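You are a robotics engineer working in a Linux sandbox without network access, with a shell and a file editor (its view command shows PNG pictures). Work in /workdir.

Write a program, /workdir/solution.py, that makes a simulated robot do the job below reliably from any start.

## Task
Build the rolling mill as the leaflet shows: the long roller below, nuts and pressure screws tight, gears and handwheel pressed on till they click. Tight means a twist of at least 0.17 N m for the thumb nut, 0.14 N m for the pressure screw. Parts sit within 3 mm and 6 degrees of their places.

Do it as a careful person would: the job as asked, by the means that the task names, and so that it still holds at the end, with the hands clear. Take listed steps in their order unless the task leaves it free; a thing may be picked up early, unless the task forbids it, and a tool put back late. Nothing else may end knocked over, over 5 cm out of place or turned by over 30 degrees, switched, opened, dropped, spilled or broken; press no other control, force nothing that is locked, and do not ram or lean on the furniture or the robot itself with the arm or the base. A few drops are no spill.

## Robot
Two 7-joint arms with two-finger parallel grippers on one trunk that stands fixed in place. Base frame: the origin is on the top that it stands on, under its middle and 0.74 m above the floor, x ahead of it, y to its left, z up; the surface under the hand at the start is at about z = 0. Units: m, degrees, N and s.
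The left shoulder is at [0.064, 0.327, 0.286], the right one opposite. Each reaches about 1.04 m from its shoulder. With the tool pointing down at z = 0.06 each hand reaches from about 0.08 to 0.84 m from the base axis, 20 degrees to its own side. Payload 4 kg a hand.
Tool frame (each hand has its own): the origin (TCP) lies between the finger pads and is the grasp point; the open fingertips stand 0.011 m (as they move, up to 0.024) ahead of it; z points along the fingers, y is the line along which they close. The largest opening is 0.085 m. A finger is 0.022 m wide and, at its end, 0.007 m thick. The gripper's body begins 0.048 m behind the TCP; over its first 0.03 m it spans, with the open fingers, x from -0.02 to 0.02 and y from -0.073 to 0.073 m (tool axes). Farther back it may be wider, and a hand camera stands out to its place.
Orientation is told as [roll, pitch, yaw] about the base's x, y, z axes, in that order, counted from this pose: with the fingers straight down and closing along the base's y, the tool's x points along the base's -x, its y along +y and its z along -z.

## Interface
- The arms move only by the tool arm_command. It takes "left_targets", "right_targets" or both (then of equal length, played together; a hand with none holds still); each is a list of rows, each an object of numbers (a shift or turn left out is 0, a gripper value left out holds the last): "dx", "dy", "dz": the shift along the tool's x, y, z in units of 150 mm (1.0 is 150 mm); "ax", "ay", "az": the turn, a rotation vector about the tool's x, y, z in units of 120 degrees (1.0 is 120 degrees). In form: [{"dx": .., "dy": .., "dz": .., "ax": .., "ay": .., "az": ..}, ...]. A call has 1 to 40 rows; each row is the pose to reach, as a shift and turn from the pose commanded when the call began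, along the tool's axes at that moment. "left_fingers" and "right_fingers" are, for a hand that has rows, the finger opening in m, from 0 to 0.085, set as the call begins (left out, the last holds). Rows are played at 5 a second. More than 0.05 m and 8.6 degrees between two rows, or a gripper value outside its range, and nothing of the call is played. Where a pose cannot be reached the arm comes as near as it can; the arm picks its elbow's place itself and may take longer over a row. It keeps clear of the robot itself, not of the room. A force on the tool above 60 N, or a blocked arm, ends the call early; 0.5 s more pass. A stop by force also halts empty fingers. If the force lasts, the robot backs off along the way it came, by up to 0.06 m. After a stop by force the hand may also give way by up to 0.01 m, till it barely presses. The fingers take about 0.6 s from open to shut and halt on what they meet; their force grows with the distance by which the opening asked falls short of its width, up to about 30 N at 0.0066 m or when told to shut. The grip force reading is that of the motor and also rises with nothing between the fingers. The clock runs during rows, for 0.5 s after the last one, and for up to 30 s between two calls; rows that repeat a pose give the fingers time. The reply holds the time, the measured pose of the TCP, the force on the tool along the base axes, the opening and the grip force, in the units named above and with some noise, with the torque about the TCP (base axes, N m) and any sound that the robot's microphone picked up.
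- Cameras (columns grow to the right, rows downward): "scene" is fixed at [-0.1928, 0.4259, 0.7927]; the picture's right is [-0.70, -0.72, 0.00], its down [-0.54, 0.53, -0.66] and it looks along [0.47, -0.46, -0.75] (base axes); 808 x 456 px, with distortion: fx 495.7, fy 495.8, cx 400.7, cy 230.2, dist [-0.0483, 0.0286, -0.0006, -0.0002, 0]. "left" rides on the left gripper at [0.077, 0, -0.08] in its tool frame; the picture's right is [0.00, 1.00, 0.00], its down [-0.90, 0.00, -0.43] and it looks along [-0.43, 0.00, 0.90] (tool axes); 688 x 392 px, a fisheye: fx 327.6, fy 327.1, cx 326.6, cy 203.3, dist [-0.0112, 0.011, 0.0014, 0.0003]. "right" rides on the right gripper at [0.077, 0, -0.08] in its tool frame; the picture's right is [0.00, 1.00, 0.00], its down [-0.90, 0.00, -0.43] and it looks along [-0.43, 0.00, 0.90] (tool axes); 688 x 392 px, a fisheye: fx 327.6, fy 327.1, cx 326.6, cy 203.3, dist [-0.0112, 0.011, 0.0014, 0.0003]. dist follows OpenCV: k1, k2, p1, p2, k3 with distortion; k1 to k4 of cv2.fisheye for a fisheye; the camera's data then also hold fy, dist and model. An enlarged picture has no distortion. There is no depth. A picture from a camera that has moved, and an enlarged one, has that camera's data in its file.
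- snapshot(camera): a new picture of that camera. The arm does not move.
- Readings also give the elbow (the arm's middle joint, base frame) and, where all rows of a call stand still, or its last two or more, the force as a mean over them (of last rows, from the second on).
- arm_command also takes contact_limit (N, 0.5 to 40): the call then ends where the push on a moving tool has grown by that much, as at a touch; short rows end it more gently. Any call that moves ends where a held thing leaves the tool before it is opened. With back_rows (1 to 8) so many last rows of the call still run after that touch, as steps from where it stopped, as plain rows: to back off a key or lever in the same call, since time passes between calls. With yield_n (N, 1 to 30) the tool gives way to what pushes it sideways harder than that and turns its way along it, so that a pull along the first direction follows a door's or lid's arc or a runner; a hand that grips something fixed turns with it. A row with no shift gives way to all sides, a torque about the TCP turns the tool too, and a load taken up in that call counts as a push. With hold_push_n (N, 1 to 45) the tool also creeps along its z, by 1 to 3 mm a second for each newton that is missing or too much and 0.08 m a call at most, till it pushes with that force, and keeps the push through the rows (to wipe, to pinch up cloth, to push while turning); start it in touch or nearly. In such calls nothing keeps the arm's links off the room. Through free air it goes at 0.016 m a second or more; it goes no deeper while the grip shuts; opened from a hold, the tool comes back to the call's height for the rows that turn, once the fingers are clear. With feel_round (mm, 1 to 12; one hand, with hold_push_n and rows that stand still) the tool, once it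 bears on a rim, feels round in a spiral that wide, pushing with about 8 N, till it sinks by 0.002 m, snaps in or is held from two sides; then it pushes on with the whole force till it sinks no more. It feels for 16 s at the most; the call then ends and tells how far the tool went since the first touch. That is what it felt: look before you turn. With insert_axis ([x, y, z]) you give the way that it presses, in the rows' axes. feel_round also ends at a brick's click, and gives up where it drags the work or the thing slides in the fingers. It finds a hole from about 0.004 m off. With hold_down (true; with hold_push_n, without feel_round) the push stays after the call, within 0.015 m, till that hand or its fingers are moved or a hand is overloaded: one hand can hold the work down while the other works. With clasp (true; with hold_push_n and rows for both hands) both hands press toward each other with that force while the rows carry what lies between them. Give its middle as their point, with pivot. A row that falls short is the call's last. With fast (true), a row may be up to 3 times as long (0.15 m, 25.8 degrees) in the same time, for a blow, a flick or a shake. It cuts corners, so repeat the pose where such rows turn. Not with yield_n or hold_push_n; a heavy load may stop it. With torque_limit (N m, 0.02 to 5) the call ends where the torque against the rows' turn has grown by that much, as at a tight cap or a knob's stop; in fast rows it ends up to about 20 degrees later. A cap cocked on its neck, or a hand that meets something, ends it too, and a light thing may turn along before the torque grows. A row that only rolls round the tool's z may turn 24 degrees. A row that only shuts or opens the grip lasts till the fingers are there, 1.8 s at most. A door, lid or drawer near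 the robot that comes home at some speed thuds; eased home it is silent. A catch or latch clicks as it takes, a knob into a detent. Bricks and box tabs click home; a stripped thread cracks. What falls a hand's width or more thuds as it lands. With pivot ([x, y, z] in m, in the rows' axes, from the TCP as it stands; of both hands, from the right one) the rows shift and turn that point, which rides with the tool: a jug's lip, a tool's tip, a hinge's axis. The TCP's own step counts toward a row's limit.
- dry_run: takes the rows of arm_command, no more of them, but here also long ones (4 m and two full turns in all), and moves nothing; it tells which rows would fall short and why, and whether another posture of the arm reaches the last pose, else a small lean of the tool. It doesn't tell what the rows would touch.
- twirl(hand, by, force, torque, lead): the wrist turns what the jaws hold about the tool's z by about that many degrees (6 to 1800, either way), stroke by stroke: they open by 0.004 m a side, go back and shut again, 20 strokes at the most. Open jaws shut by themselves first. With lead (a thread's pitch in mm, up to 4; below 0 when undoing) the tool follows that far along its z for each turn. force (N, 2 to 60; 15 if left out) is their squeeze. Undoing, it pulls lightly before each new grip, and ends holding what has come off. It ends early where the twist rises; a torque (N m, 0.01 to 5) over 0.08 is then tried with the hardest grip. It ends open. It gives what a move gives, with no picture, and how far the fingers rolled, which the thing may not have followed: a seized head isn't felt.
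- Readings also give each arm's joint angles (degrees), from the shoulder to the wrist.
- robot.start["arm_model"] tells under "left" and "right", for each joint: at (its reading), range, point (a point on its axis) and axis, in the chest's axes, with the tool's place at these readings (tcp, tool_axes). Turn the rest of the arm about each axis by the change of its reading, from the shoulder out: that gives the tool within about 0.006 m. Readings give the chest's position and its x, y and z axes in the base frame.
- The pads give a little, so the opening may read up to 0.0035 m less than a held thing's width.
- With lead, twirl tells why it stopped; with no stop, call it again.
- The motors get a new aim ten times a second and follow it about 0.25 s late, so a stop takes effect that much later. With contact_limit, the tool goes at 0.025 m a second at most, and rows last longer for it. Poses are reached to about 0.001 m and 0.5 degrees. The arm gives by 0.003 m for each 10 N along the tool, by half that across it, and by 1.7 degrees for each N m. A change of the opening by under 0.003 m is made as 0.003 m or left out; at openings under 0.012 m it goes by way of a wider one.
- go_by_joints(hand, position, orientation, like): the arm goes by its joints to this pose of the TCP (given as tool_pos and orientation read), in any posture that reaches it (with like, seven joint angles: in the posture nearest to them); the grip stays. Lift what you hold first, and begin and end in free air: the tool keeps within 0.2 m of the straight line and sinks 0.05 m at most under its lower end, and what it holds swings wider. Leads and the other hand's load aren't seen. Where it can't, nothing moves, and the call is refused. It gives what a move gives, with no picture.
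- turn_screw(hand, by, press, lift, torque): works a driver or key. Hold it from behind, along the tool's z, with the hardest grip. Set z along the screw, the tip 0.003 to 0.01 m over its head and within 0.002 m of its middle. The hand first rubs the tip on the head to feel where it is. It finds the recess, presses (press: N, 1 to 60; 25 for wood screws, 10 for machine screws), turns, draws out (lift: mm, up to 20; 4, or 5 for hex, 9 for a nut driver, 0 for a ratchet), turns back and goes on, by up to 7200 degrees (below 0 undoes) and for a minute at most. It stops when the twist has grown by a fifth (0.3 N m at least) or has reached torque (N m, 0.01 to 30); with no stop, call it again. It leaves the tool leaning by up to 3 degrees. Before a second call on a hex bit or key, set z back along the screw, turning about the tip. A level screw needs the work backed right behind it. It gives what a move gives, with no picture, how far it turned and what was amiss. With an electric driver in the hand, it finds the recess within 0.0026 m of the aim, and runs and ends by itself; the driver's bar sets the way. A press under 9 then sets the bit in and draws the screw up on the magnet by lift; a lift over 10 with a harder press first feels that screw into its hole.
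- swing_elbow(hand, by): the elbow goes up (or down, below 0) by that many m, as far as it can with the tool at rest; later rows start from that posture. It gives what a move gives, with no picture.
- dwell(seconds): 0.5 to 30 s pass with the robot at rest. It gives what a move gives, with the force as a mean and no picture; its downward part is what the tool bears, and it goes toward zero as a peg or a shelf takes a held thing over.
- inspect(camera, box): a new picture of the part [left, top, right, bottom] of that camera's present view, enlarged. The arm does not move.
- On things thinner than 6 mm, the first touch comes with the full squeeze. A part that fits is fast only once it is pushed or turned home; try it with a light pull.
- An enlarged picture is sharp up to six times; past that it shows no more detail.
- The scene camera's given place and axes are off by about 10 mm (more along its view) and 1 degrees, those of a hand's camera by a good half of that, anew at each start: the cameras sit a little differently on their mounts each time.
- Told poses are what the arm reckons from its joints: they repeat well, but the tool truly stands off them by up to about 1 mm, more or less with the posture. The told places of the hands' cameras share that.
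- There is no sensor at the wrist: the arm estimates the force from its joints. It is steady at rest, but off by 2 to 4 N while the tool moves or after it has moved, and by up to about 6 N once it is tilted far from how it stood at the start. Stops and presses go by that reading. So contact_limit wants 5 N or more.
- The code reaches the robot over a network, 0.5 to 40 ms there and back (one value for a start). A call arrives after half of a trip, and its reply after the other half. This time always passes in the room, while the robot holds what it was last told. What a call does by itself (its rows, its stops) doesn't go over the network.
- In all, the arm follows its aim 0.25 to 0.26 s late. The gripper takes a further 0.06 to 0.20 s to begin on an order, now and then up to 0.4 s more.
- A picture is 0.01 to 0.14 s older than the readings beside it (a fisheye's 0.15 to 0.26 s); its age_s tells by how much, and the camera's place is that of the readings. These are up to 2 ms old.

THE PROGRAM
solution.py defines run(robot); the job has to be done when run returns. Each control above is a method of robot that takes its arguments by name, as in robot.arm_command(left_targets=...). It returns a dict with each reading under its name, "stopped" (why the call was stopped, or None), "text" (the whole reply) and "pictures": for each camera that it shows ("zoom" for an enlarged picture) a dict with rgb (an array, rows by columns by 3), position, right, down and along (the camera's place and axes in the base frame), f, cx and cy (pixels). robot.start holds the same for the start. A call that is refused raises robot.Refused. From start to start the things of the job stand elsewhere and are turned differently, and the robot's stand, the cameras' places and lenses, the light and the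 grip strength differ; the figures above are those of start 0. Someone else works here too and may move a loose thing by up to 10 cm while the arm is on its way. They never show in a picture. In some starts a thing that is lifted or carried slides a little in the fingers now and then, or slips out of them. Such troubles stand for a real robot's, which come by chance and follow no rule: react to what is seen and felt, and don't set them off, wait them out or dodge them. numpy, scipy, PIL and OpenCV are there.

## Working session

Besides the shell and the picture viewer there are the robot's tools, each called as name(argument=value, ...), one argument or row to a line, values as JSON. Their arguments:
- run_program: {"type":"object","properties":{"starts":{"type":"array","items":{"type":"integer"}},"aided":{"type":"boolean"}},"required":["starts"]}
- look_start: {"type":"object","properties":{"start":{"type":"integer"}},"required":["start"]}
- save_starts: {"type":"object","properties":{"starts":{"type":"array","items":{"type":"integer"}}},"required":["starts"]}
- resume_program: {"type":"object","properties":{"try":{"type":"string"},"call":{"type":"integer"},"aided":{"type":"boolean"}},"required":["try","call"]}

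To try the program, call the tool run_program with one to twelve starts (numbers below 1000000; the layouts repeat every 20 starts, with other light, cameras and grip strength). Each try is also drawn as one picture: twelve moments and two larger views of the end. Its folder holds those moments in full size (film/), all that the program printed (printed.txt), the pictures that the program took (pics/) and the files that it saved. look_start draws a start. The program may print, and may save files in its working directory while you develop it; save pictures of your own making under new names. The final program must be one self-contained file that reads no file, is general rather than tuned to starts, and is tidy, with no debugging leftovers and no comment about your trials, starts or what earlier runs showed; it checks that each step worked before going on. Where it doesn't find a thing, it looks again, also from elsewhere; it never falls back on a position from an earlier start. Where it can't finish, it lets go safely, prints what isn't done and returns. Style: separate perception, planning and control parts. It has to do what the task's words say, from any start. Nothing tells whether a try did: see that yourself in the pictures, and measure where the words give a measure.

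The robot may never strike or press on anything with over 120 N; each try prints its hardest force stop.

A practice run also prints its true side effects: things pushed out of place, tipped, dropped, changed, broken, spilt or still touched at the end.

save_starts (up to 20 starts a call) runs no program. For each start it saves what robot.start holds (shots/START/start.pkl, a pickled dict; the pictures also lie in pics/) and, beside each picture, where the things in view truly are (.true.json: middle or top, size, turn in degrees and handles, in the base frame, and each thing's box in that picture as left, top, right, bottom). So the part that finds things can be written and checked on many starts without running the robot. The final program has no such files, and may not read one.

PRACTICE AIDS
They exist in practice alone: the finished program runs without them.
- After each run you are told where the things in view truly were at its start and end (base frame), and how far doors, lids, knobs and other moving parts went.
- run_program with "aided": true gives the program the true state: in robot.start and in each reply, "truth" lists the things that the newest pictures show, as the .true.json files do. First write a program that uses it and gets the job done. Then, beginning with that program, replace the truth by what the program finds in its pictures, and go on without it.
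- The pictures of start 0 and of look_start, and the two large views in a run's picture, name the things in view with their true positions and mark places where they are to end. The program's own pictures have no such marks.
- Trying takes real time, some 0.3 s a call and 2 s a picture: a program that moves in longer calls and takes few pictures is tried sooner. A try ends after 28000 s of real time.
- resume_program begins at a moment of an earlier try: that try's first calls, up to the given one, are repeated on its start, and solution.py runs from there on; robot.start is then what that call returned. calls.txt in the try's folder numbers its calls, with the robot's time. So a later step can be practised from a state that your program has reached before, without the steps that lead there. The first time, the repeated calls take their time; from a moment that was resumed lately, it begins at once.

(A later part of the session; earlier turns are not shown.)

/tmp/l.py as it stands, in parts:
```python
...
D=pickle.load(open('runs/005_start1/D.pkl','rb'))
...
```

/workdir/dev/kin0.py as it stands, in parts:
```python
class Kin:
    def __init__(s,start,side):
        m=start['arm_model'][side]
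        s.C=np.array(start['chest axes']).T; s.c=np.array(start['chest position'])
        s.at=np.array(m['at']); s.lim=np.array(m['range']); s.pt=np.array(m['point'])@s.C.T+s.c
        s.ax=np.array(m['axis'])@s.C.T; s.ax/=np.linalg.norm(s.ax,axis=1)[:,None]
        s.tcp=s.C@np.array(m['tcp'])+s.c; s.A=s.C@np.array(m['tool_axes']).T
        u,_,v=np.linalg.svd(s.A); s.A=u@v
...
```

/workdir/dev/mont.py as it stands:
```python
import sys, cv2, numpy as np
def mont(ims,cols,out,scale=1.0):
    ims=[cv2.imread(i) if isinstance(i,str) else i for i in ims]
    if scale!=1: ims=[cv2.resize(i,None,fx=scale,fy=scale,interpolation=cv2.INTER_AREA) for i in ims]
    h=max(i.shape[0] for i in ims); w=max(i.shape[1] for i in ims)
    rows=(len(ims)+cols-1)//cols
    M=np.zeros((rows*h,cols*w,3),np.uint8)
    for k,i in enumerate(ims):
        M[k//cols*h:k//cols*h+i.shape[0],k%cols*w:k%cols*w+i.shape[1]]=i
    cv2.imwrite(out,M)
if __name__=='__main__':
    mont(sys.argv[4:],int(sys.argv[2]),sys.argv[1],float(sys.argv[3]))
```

View /tmp/a.png

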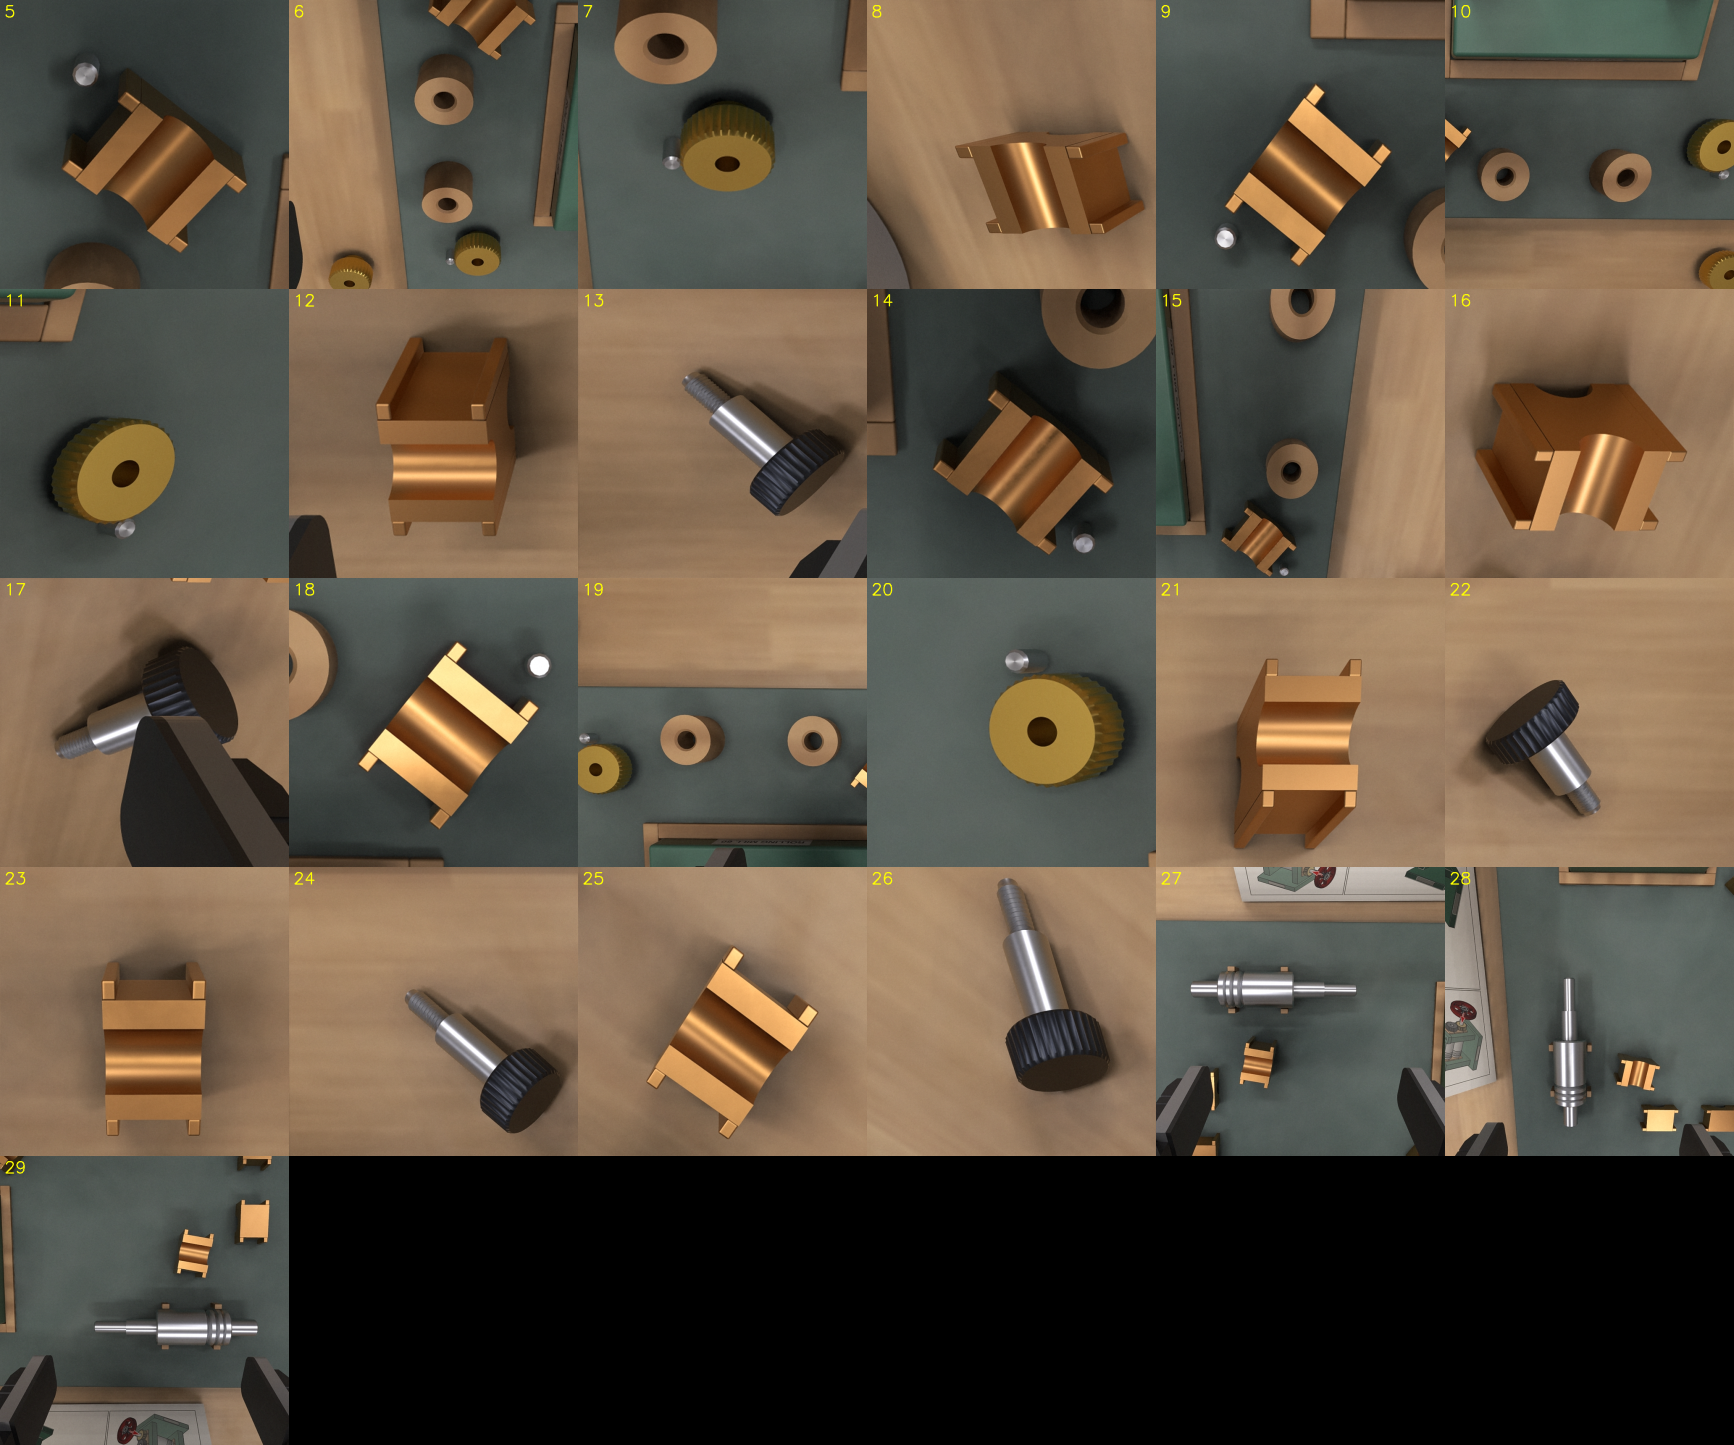

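View /tmp/b.png

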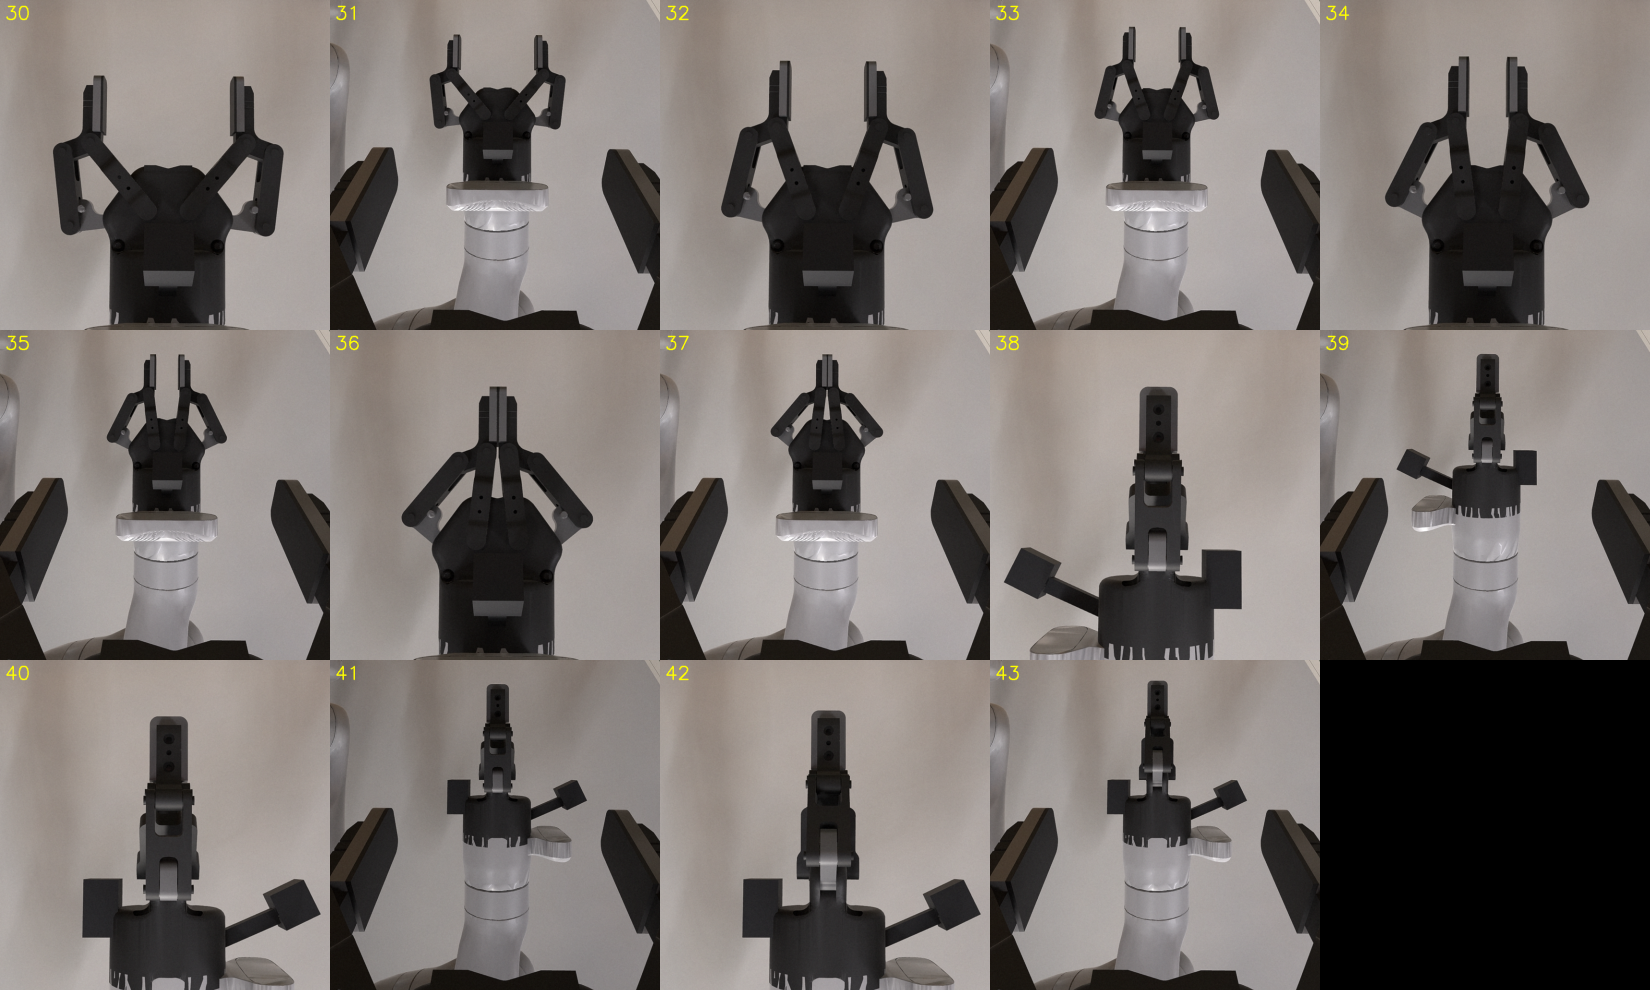

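```bash
mkdir -p /workdir/src && cd /workdir/src && cat > a_geometry.py <<'EOF'
"""Builds the rolling mill of the leaflet with a two-armed robot.

Lengths are in millimetres and angles in degrees; only the Hand class speaks the robot's
units. A pose is a 4 x 4 matrix. The file has five parts: geometry, models, perception,
planning and control.
"""
import itertools
from dataclasses import dataclass, field
from functools import cached_property, lru_cache

import cv2
import numpy as np
from scipy.spatial.transform import Rotation

# ======================================================================================
# Geometry
# ======================================================================================

X, Y, Z = np.eye(3)


def unit(vector):
    return vector / np.maximum(np.linalg.norm(vector, axis=-1, keepdims=True), 1e-9)


def pose_of(rotation=np.eye(3), place=(0, 0, 0)):
    pose = np.eye(4)
    pose[:3, :3], pose[:3, 3] = rotation, place
    return pose


def shift(x=0.0, y=0.0, z=0.0):
    return pose_of(place=(x, y, z))


def turn(axis, degrees):
    return pose_of(cv2.Rodrigues(unit(axis) * np.radians(degrees))[0])


def twist(step):
    """The pose for a shift and a rotation vector, six numbers in all."""
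    return pose_of(cv2.Rodrigues(np.radians(step[3:6]))[0], step[:3])


def rotation_vector(rotation):
    return Rotation.from_matrix(rotation).as_rotvec(degrees=True)


def inverse(pose):
    return pose_of(pose[:3, :3].T, -pose[:3, :3].T @ pose[:3, 3])


def apply(pose, points):
    return points @ pose[:3, :3].T + pose[:3, 3]


def moved(pose, by):
    """The pose, shifted along the base axes."""
    return shift(*by) @ pose


def gap_between(a, b):
    """How far apart two poses are: (millimetres, degrees)."""
    cosine = (np.trace(a[:3, :3].T @ b[:3, :3]) - 1) / 2
    return np.linalg.norm(a[:3, 3] - b[:3, 3]), np.degrees(np.arccos(np.clip(cosine, -1, 1)))


def angle_between(a, b):
    return np.degrees(np.arccos(np.clip(unit(a) @ unit(b), -1, 1)))


def turn_onto(a, b):
    """The least turn that brings direction a onto direction b."""
    axis = np.cross(a, b)
    if np.linalg.norm(axis) < 1e-6:
        axis = np.cross(a, np.eye(3)[np.argmin(np.abs(a))])
    return turn(axis, angle_between(a, b))


def blend(a, b, share):
    rotation = twist(np.r_[0, 0, 0, share * rotation_vector(a[:3, :3].T @ b[:3, :3])])
    return pose_of((a @ rotation)[:3, :3], a[:3, 3] + share * (b[:3, 3] - a[:3, 3]))


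def spaced(low, high, step):
    """Middles of equal pieces of a stretch, none longer than step."""
    count = max(1, int(np.ceil(abs(high - low) / step)))
    return low + (high - low) * (np.arange(count) + 0.5) / count


def line_samples(start, end, step):
    """Points on a line, with its direction and a direction across it."""
    start, end = np.asarray(start, float), np.asarray(end, float)
    length = np.linalg.norm(end - start)
    along = (end - start) / length
    points = start + spaced(0, length, step)[:, None] * along
    across = np.eye(3)[np.argmin(np.abs(along))]
    return np.stack(np.broadcast_arrays(points, along, across), axis=1)


class Box:
    def __init__(self, xs, ys, zs):
        self.low, self.high = np.sort(np.array([xs, ys, zs], float), axis=1).T

    def distance(self, points):
        x, y, z = (np.abs(points[..., k] - (self.low[k] + self.high[k]) / 2)
                   - (self.high[k] - self.low[k]) / 2 for k in range(3))
        outside = np.sqrt(np.maximum(x, 0) ** 2 + np.maximum(y, 0) ** 2 + np.maximum(z, 0) ** 2)
        return outside + np.minimum(np.maximum(np.maximum(x, y), z), 0)

    def corners(self):
        return np.array(list(itertools.product(*zip(self.low, self.high))))

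    def creases(self, step):
        pairs = itertools.combinations(self.corners(), 2)
        return np.concatenate([line_samples(a, b, step) for a, b in pairs if np.sum(a != b) == 1])

    def limbs(self, eye, step):
        return np.zeros((0, 3, 3))

    def skin(self, step):
        ticks = [np.linspace(a, b, 1 + int(np.ceil((b - a) / step))) for a, b in zip(self.low, self.high)]
        points = np.stack(np.meshgrid(*ticks), axis=-1).reshape(-1, 3)
        return points[self.distance(points) > -1e-6]


class Rod:
    """A cylinder or cone along one of the axes, from span[0] to span[1]."""

    def __init__(self, span, radius, end_radius=None, at=(0, 0), axis=2):
        self.span, self.radii = np.array(span, float), np.array([radius, end_radius or radius], float)
        self.axis, self.others = axis, [k for k in range(3) if k != axis]
        self.origin = np.zeros(3)
        self.origin[self.others] = at
        reach = np.full(3, self.radii.max())
        self.low, self.high = self.origin - reach, self.origin + reach
        self.low[axis], self.high[axis] = self.span

    def distance(self, points):
        height = points[..., self.axis]
        a, b = (points[..., k] - self.origin[k] for k in self.others)
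        share = np.clip((height - self.span[0]) / (self.span[1] - self.span[0]), 0, 1)
        side = np.sqrt(a * a + b * b) - self.radii[0] - share * (self.radii[1] - self.radii[0])
        end = np.maximum(self.span[0] - height, height - self.span[1])
        outside = np.sqrt(np.maximum(side, 0) ** 2 + np.maximum(end, 0) ** 2)
        return outside + np.minimum(np.maximum(side, end), 0)

    def _ring(self, height, radius, angles):
        axis, (u, v) = np.eye(3)[self.axis], np.eye(3)[self.others]
        outward = np.cos(angles)[:, None] * u + np.sin(angles)[:, None] * v
        points = self.origin + height * axis + radius * outward
        return np.stack([points, np.cross(axis, outward), outward], axis=1)

    def corners(self):
        angles = spaced(0, 2 * np.pi, np.pi / 8)
        return np.concatenate([self._ring(h, r, angles)[:, 0] for h, r in zip(self.span, self.radii)])

    def creases(self, step):
        return np.concatenate([self._ring(h, r, spaced(0, 2 * np.pi, step / r))
                               for h, r in zip(self.span, self.radii)])

    def limbs(self, eye, step):
        """The two lines along which the side is seen edge-on."""
        a, b = (eye - self.origin)[self.others]
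        slope = (self.radii[1] - self.radii[0]) / (self.span[1] - self.span[0])
        cosine = (self.radii[0] + slope * (eye[self.axis] - self.span[0])) / max(np.hypot(a, b), 1e-6)
        if abs(cosine) > 0.5:
            return np.zeros((0, 3, 3))
        angles = np.arctan2(b, a) + np.array([-1, 1]) * np.arccos(cosine)
        starts, ends = (self._ring(h, r, angles)[:, 0] for h, r in zip(self.span, self.radii))
        return np.concatenate([line_samples(start, end, step) for start, end in zip(starts, ends)])

    def skin(self, step):
        shares = np.linspace(0, 1, 1 + int(np.ceil(np.ptp(self.span) / step)))
        rings = [(np.interp(s, (0, 1), self.span), np.interp(s, (0, 1), self.radii)) for s in shares]
        rings += [(h, r) for h, full in zip(self.span, self.radii) for r in np.arange(full - step, 0.1, -step)]
        return np.concatenate([self._ring(h, r, spaced(0, 2 * np.pi, min(step / r, 1)))[:, 0] for h, r in rings])


class Shape:
    """Boxes and rods joined together, less some hollows; lines are further visible edges."""

    def __init__(self, solids, hollows=(), lines=(), step=1.5):
        self.solids, self.hollows, self.lines, self.step = list(solids), list(hollows), lines, step
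        self.low = np.min([solid.low for solid in self.solids], axis=0)
        self.high = np.max([solid.high for solid in self.solids], axis=0)
        self.bounds = Box(*zip(self.low, self.high))

    def distance(self, points):
        """Signed distance from the surface, below zero inside."""
        result = self.solids[0].distance(points)
        for solid in self.solids[1:]:
            result = np.minimum(result, solid.distance(points))
        for hollow in self.hollows:
            result = np.maximum(result, -hollow.distance(points))
        return result

    @cached_property
    def corners(self):
        return np.concatenate([solid.corners() for solid in self.solids])

    @cached_property
    def radius(self):
        return np.linalg.norm(self.corners, axis=1).max()

    @lru_cache(maxsize=None)
    def skin(self, step):
        """Points on the outer surface."""
        points = np.concatenate([solid.skin(step) for solid in self.solids])
        return points[np.abs(self.distance(points)) < 1e-3]

    @cached_property
    def creases(self):
        """Samples (point, direction, direction across) of the edges at which the surface bends."""
        samples = np.concatenate([piece.creases(self.step) for piece in self.solids + self.hollows]
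                                 + [line_samples(a, b, self.step) for a, b in self.lines])
        angles = spaced(0, 2 * np.pi, np.pi / 6)[:, None, None]
        around = np.cos(angles) * samples[:, 2] + np.sin(angles) * np.cross(samples[:, 1], samples[:, 2])
        inside = np.sum(self.distance(samples[:, 0] + 0.2 * around) < 0, axis=0)
        samples = samples[inside % 6 != 0]
        return samples[np.unique(np.round(samples[:, 0], 1), axis=0, return_index=True)[1]]

    def hides(self, points, eye, depth=0.1):
        """Which of the points can't be seen from the eye because the shape is in the way."""
        rays = unit(eye - points)
        safe = np.where(np.abs(rays) < 1e-6, 1e-6, rays)
        walls = (np.array([self.low, self.high])[:, None] - points) / safe
        travel, end = np.maximum(walls.min(axis=0).max(axis=1), 0.6), walls.max(axis=0).min(axis=1)
        end = np.minimum(end, np.linalg.norm(eye - points, axis=1))
        hidden = np.zeros(len(points), bool)
        live = np.flatnonzero(travel < end)
        ahead = np.arange(6)[:, None]
        stride = 0.7
        while len(live):
            distances = self.distance(points[live] + (travel[live] + stride * ahead)[..., None] * rays[live])
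            hidden[live] = distances.min(axis=0) < -depth
            travel[live] += 5 * stride + np.maximum(distances[-1], stride)
            live = live[~hidden[live] & (travel[live] < end[live])]
            stride = 2.0
        return hidden

    def edges_seen_from(self, eye):
        """Points and directions of the edges and outlines that show from the eye."""
        limbs = np.concatenate([solid.limbs(eye, self.step) for solid in self.solids])
        samples = np.concatenate([self.creases, limbs[np.abs(self.distance(limbs[:, 0])) < 0.05]])
        slanted = np.abs(np.sum(unit(eye - samples[:, 0]) * samples[:, 1], axis=1)) < 0.97
        samples = samples[slanted]
        samples = samples[~self.hides(samples[:, 0], eye)]
        return samples[:, 0], samples[:, 1]
EOF
cd ../dev && cat > meas.py <<'EOF'
import sys,pickle,numpy as np,cv2
exec(open('/workdir/src/a_geometry.py').read())
from mont import mont
np.set_printoptions(precision=2,suppress=True,linewidth=170)
class V:
    def __init__(s,name,side,pic,r):
        s.name,s.side,s.r=name,side,r; s.rgb=pic['rgb']; s.f,s.c=pic['f'],np.array([pic['cx'],pic['cy']])
        M=np.array([pic['right'],pic['down'],pic['along']]).T; u,_,v=np.linalg.svd(M)
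        s.told=pose_of(u@v,np.array(pic['position'])*1e3)
        s.im=cv2.GaussianBlur(np.log(s.rgb.astype(np.float32)+25),(0,0),1.0)
    def proj(s,P): return P[...,:2]/P[...,2:]*s.f+s.c
def load(run): return [V(*d) for d in pickle.load(open(f'/workdir/runs/{run}/D.pkl','rb'))]
def raw(shape,eye):
    return shape.edges_seen_from(eye)
def match(v,T,P,D,reach):
    Pc=apply(T,P); u=v.proj(Pc); t=unit(v.proj(Pc+0.1*D@T[:3,:3].T)-u); n=np.c_[-t[:,1],t[:,0]]
    sc=v.f/Pc[:,2]; R=max(3,int(reach*np.median(sc))); s=np.arange(-R-2,R+3)
    prof=0
    for k in (-2,0,2):
        g=(u[:,None]+s[None,:,None]*n[:,None]+k*t[:,None]).astype(np.float32)
        prof=prof+cv2.remap(v.im,g[...,0],g[...,1],cv2.INTER_LINEAR,borderMode=cv2.BORDER_REPLICATE)/3
    G=np.linalg.norm(prof[:,2:]-prof[:,:-2],axis=2); ss=s[1:-1]
    pk=(G[:,1:-1]>=G[:,:-2])&(G[:,1:-1]>G[:,2:])
    W=np.minimum(G[:,1:-1],0.25)*pk*np.exp(-0.5*(ss[1:-1]/R*1.5)**2)
    j=W.argmax(1)+1; i=np.arange(len(u)); a,b,c=G[i,j-1],G[i,j],G[i,j+1]
    off=ss[j]+np.clip(0.5*(a-c)/np.minimum(a-2*b+c,-1e-6),-.5,.5)
    w=np.clip((b-0.025)/0.08,0,1)*(W.max(1)>0)*((u>5)&(u<np.array(v.rgb.shape[1::-1])-5)).all(1)
    return u+off[:,None]*n,n,w,sc
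def fit(make,dims,free,views,place,x0,reaches,prior=None,verbose=True):
    """dims: dict; the edge points follow the dims through the shape's distance field"""
    x=np.array(x0,float); dims=dict(dims); nx=len(x)
    for reach in reaches:
        sh=make(**dims); M=[]; alts=[make(**{**dims,k:dims[k]+0.01}) for k in free]
        for v in views:
            T=place(x,v); eye=inverse(T)[:3,3]; P,D=raw(sh,eye); dP=[]
            for a in alts:
                A=np.concatenate([a.creases[:,0]]+[s.limbs(eye,a.step)[:,0] for s in a.solids])
                from scipy.spatial import cKDTree
                d,j=cKDTree(A).query(P); dP.append((A[j]-P)/0.01*(d<0.03)[:,None])
            M.append((v,P,np.array(dP).reshape(len(free),len(P),3),*match(v,T,P,D,reach)))
        def res(y): return np.concatenate([np.sum((v.proj(apply(place(y[:nx],v),P+np.tensordot(y[nx:],dP,1)))-u)*n,1)/sc for v,P,dP,u,n,w,sc in M])
        w0=np.concatenate([m[5] for m in M]); y=np.r_[x,np.zeros(len(free))]
        pr=np.r_[np.full(nx,1e-3) if prior is None else prior,np.full(len(free),0.05)]; y0=np.r_[x0,np.zeros(len(free))]
        r=res(y); J=np.array([(res(y+1e-3*e)-r)/1e-3 for e in np.eye(len(y))]).T
        for it in range(6):
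            r=res(y); w=w0/(1+(r/(reach*0.25))**2)**2
            y=y-np.linalg.solve((J.T*w)@J+np.diag(pr),(J.T*w)@r+pr*(y-y0))
        x=y[:nx]
        for k,d in zip(free,y[nx:]): dims[k]+=d
    r=res(y)
    if verbose:
        print('x',x,'med',np.round(np.median(np.abs(r[w0>.5])),3),{k:round(float(dims[k]),2) for k in free})
    return x,dims
def draw(v,T,shape,im=None,col=(0,255,255)):
    im=v.rgb[:,:,::-1].copy() if im is None else im
    P,_=shape.edges_seen_from(inverse(T)[:3,3])
    for u in v.proj(apply(T,P)): cv2.circle(im,tuple(int(a) for a in u*16),18,col,-1,cv2.LINE_AA,4)
    return im
EOF
cat > m1.py <<'EOF'
from meas import *
VR=[v for v in load('005_start1') if v.name=='frame']; VL=[v for v in load('007_start1') if v.name=='frame']
def fence(fx,fy,fh,bx,by,bh):
    return Shape([Box((-fx,fx),(-fy,fy),(0,fh)),Box((-bx,bx),(-by,by),(0,bh))],step=3)
def place(x,v):
    m=x[6:12] if v.side=='right' else x[12:18]
    return inverse(v.told@twist(m))@shift(330,-100,12)@twist(x[:6])
x,d=fit(fence,dict(fx=59,fy=60,fh=8,bx=52,by=53,bh=10),['fx','fy'],VR+VL,place,np.zeros(18),[8,8,6,4,3,2],prior=np.r_[.01,.01,3,100,100,.01,np.full(12,.1)])
def frame(fx,fy,fh,bx,by,bh,py,pt,pi,po,ph,sh,sx,sr,l1,l2):
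    s=[Box((-fx,fx),(-fy,fy),(0,fh)),Box((-bx,bx),(-by,by),(0,bh))]
    for b in(-1,1):
        s.append(Box((-pi,pi),(b*(py-pt),b*(py+pt)),(bh,sh)))
        for a in (-1,1):
            s.append(Box((a*pi,a*po),(b*(py-pt),b*(py+pt)),(bh,ph)))
            s.append(Rod((ph,ph+(l1 if a*b<0 else l2)),sr,at=(a*sx,b*py)))
    return Shape(s,step=2.5)
d.update(py=43,pt=8,pi=14,po=33,ph=84,sh=25,sx=24,sr=2.8,l1=22,l2=10)
mont([draw(v,place(x,v),frame(**d)) for v in (VR[0],VR[5],VL[1])],3,'/tmp/a.png',0.85)
pickle.dump((x,d),open('m1.pkl','wb'))
EOF
time python3 m1.py
```

```text
x [-1.12 -0.35  3.36  0.01  0.11 -0.05 -0.68  3.97  4.97  0.41  0.34 -0.43 -0.07 -0.    4.64 -0.12  0.29 -0.33] med 0.324 {'fx': 59.16, 'fy': 60.47}
real	0m1.350s
user	0m1.406s
sys	0m0.450s
```

View /tmp/a.png

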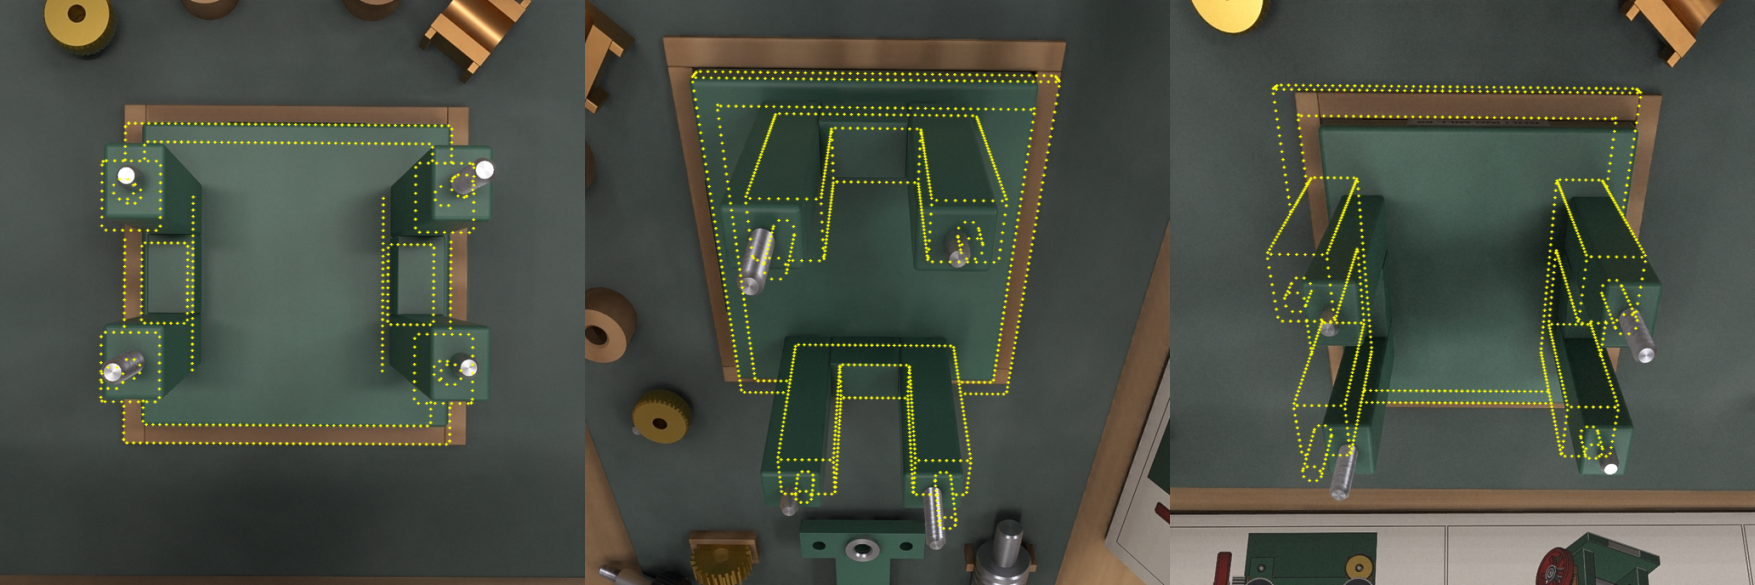

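```bash
cd /workdir/dev && cat >> meas.py <<'EOF'
def coarse(v,T,shape,reach,cell=1.0):
    """best 2D shift in pixels"""
    P,D=shape.edges_seen_from(inverse(T)[:3,3]); Pc=apply(T,P); u=v.proj(Pc); t=unit(v.proj(Pc+0.1*D@T[:3,:3].T)-u)
    k=cell*v.f/np.median(Pc[:,2]); im=cv2.resize(v.im,None,fx=1/k,fy=1/k,interpolation=cv2.INTER_AREA)
    gx,gy=cv2.Sobel(im,-1,1,0)/4,cv2.Sobel(im,-1,0,1)/4; R=int(reach/cell)
    ch=[]
    for a in np.arange(8)*np.pi/8:
        g=np.linalg.norm(-gx*np.sin(a)+gy*np.cos(a),axis=2)-np.linalg.norm(gx*np.cos(a)+gy*np.sin(a),axis=2)
        ch.append(np.pad(cv2.GaussianBlur(np.clip(g/0.2,0,1).astype(np.float32),(0,0),1.0),R))
    b=np.round(np.arctan2(t[:,1],t[:,0])/np.pi*8).astype(int)%8; q=np.round((u+.5)/k-.5).astype(int); S=np.zeros((2*R+1,2*R+1))
    for (i,j),o in zip(q,b):
        if 0<=i<im.shape[1] and 0<=j<im.shape[0]: S+=ch[o][j:j+2*R+1,i:i+2*R+1]
    j,i=np.unravel_index(S.argmax(),S.shape)
    return np.array([i-R,j-R])*k
EOF
cat > m1.py <<'EOF'
from meas import *
from scipy.optimize import least_squares
VR=[v for v in load('005_start1') if v.name=='frame']; VL=[v for v in load('007_start1') if v.name=='frame']
def fence(fx,fy,fh,bx,by,bh):
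    return Shape([Box((-fx,fx),(-fy,fy),(0,fh)),Box((-bx,bx),(-by,by),(0,bh))],step=3)
def place(x,v):
    m=x[6:12] if v.side=='right' else x[12:18]
    return inverse(v.told@twist(m))@shift(330,-100,12)@twist(x[:6])
d=dict(fx=59,fy=60,fh=8,bx=52,by=53,bh=10); x=np.zeros(18); VS=VR+VL
U=[v.proj(place(x,v)[:3,3])+coarse(v,place(x,v),fence(**d),18) for v in VS]
x=least_squares(lambda x:np.r_[np.concatenate([v.proj(place(x,v)[:3,3])-u for v,u in zip(VS,U)]),x*np.r_[.01,.01,10,100,100,100,[.3,.3,.3,3,3,3]*2]],x,loss='soft_l1',f_scale=3).x
print(x,[np.round(v.proj(place(x,v)[:3,3])-u) for v,u in zip(VS,U)])
pr=np.r_[.01,.01,1000,100,100,.01,np.full(12,.05)]
x,d=fit(fence,d,['fx','fy','bx','by','fh','bh'],VS,place,x,[3,3,2,2,1.5,1],prior=pr)
def frame(fx,fy,fh,bx,by,bh,py,pt,pi,po,ph,sh,sx,sr,l1,l2):
    s=[Box((-fx,fx),(-fy,fy),(0,fh)),Box((-bx,bx),(-by,by),(0,bh))]
    for b in(-1,1):
        s.append(Box((-pi,pi),(b*(py-pt),b*(py+pt)),(bh,sh)))
        for a in (-1,1):
            s.append(Box((a*pi,a*po),(b*(py-pt),b*(py+pt)),(bh,ph)))
            s.append(Rod((ph,ph+(l1 if a*b<0 else l2)),sr,at=(a*sx,b*py)))
    return Shape(s,step=2.5)
d.update(py=43,pt=8,pi=14,po=33,ph=84,sh=25,sx=24,sr=2.8,l1=22,l2=10)
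mont([draw(v,place(x,v),frame(**d)) for v in (VR[0],VR[5],VL[1])],3,'/tmp/a.png',0.85)
pickle.dump((x,d),open('m1.pkl','wb'))
EOF
time python3 m1.py
```

```text
[-6.45  3.49 -0.03 -0.    0.    0.   -2.86  3.31  6.5  -0.4   0.48 -2.44 -2.7  -0.09 -3.7   0.03  0.16 -1.12] [array([-2.,  1.]), array([ 12., -18.]), array([ -1., -24.]), array([-7.,  0.]), array([17.,  2.]), array([-13.,  22.]), array([  3., -29.]), array([  0., -19.]), array([ 14., -21.]), array([-6., 10.]), array([-3., 29.]), array([ 8., 22.]), array([13., -6.]), array([-9., -1.]), array([-0., -1.]), array([-5.,  8.]), array([6., 2.])]
x [-4.96  3.33 -0.03  0.01  0.    0.09 -3.87  2.46  5.69 -0.32  0.34 -0.58 -2.96  0.19 -8.03  0.07 -0.22 -0.7 ] med 0.189 {'fx': 61.8, 'fy': 62.86, 'bx': 53.75, 'by': 54.17, 'fh': 0.04, 'bh': 6.73}
real	0m1.741s
user	0m2.010s
sys	0m0.360s
```

View /tmp/a.png

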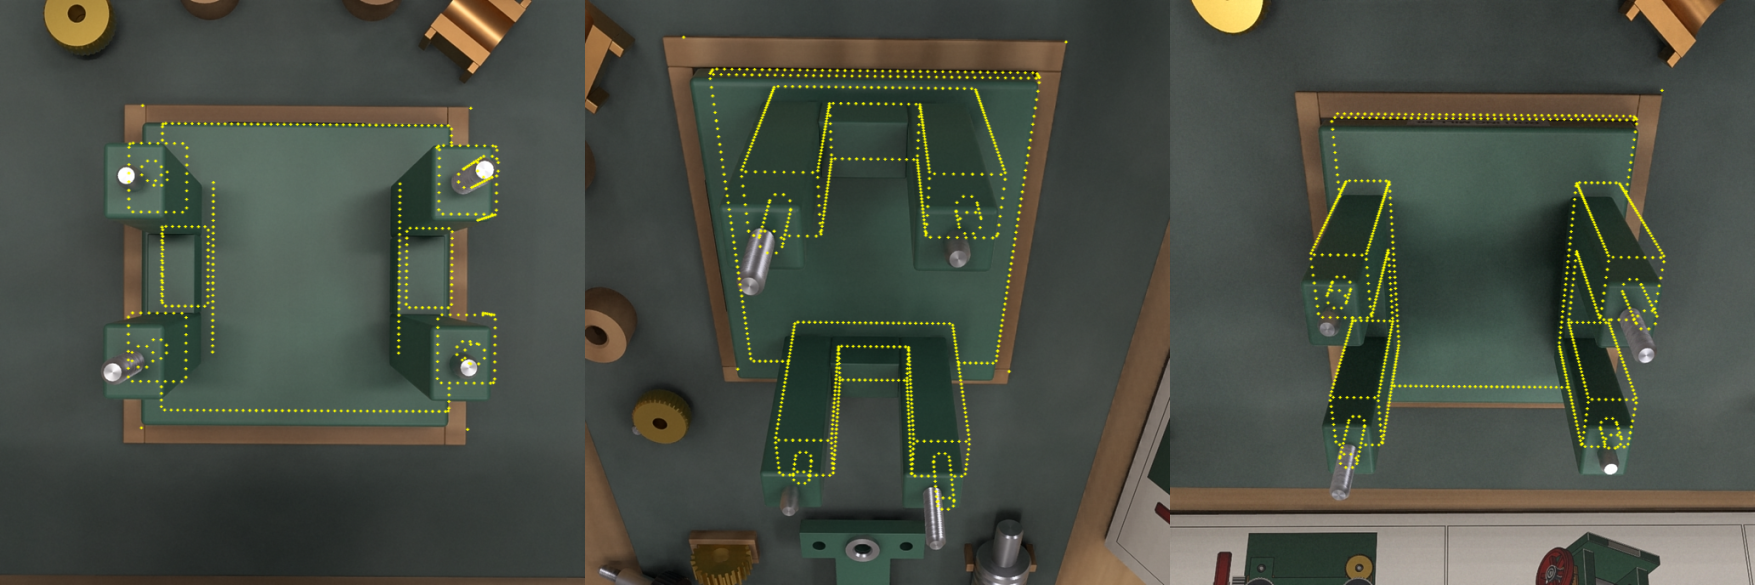

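```bash
cd /workdir/dev && cat > m1.py <<'EOF'
from meas import *
from scipy.optimize import least_squares
VR=[v for v in load('005_start1') if v.name=='frame']; VL=[v for v in load('007_start1') if v.name=='frame']
# order: short--, long-+, long+-, short++
obs={0:[(89,124),(342,120),(79,262),(331,259)],1:[(504,173),(757,185),(508,310),(732,299)],2:[(920,222),(1166,247),(934,342),(1137,325)],
3:[(1314,271),(1485,105),(1403,367),(1571,205)],4:[(123,742),(116,495),(258,756),(260,502)],5:[(556,771),(529,613),(661,793),(676,595)],
7:[(1554,710),(1308,720),(1569,581),(1315,576)],9:[(701,927),(701,1182),(560,922),(564,1165)],10:[(1115,1020),(1092,1215),(972,1038),(989,1189)]}
def res(y):
    P=y[6:].reshape(4,3)
    return np.concatenate([(VR[k].proj(apply(inverse(VR[k].told@twist(y[:6])),P))-(np.array(o)-[k%4*413,k//4*413])/0.6).ravel() for k,o in obs.items()])
y=least_squares(res,np.r_[np.zeros(6),np.tile([330,-100,110],4)]).x
print(y[:6],y[6:].reshape(4,3),np.round(res(y)))
EOF
python3 m1.py
```

```text
[ 0.03 -2.25  9.64 -0.94  0.17 -0.57] [[ 301.81 -139.48  117.59]
 [ 301.8   -55.6   131.78]
 [ 348.28 -139.62  130.5 ]
 [ 348.25  -55.67  118.08]] [ 1. -1. -0.  0.  3.  0. -1.  0. -1.  0.  0. -1. -1.  2.  1. -1. -1.  0.  0.  0. -2.  2. -0. -1.  3. -0.  2. -0.  0. -2.  1.  0. -0. -1. -1.  1. -1. -0. -0.  0.  1.  1.
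 -1.  1. -0.  2.  1. -0.  1.  2. -2. -0. -1.  0.  0.  0. -0.  1. -1. -2.  0.  0.  0. -1.  0. -1.  0. -1.  0. -3. -1.  2.]
```

```bash
cd /workdir/dev && cat > m2.py <<'EOF'
from meas import *
VR=[v for v in load('005_start1') if v.name=='frame']; VL=[v for v in load('007_start1') if v.name=='frame']
def place(x,v):
    m=x[6:12] if v.side=='right' else x[12:18]
    return inverse(v.told@twist(m))@shift(325,-97.6,12)@twist(x[:6])
def frame(fx,fy,fh,bx,by,bh,py,pt,pi,po,ph,sh,sx,sr,l1,l2):
    s=[Box((-fx,fx),(-fy,fy),(0,fh)),Box((-bx,bx),(-by,by),(0,bh))]
    for b in(-1,1):
        s.append(Box((-pi,pi),(b*(py-pt),b*(py+pt)),(bh,sh)))
        for a in (-1,1):
            s.append(Box((a*pi,a*po),(b*(py-pt),b*(py+pt)),(bh,ph)))
            s.append(Rod((ph,(l1 if a*b<0 else l2)),sr,at=(a*sx,b*py)))
    return Shape(s,step=2.5)
d=dict(fx=57,fy=58,fh=6,bx=50,by=51,bh=10,py=42,pt=8,pi=13.7,po=33,ph=96,sh=30,sx=23.2,sr=2.8,l1=117,l2=104)
x=np.r_[np.zeros(6),0.03,-2.25,9.64,-0.94,0.17,-0.57,np.zeros(6)]
mont([draw(v,place(x,v),frame(**d)) for v in (VR[0],VR[5],VR[2])],3,'/tmp/a.png',0.85)
_,d=fit(frame,d,[k for k in d if k not in('py','sx')],VR,place,x,[4,3,3,2,2],prior=np.full(18,1e5))
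pr=np.r_[.01,.01,1000,1,1,.01,np.full(12,.05)]
x,d=fit(frame,d,list(d),VR,place,x,[2,1.5,1,1,0.7],prior=pr)
mont([cv2.imread('/tmp/a.png'),np.hstack([cv2.resize(draw(v,place(x,v),frame(**d)),None,fx=.85,fy=.85) for v in (VR[0],VR[5],VR[2])])],1,'/tmp/a.png')
pickle.dump((x,d),open('m1.pkl','wb'))
EOF
time python3 m2.py
```

```text
x [ 0.    0.    0.   -0.    0.   -0.    0.03 -2.25  9.64 -0.94  0.17 -0.57  0.    0.    0.    0.    0.    0.  ] med 0.286 {'fx': 54.17, 'fy': 54.85, 'fh': 16.9, 'bx': 52.76, 'by': 53.42, 'bh': 15.82, 'pt': 7.5, 'pi': 13.49, 'po': 32.35, 'ph': 97.6, 'sh': 35.92, 'sr': 2.94, 'l1': 118.53, 'l2': 104.47}
x [ 0.25  0.25 -0.    0.17 -0.14 -0.01 -0.31  0.33 10.05 -0.21  0.27 -0.49  0.    0.    0.    0.    0.    0.  ] med 0.161 {'fx': 54.72, 'fy': 55.74, 'fh': 13.38, 'bx': 53.72, 'by': 54.36, 'bh': 14.72, 'py': 41.7, 'pt': 7.61, 'pi': 13.52, 'po': 32.27, 'ph': 98.23, 'sh': 34.37, 'sx': 23.03, 'sr': 2.98, 'l1': 119.17, 'l2': 104.86}
real	0m4.630s
user	0m5.624s
sys	0m0.324s
```

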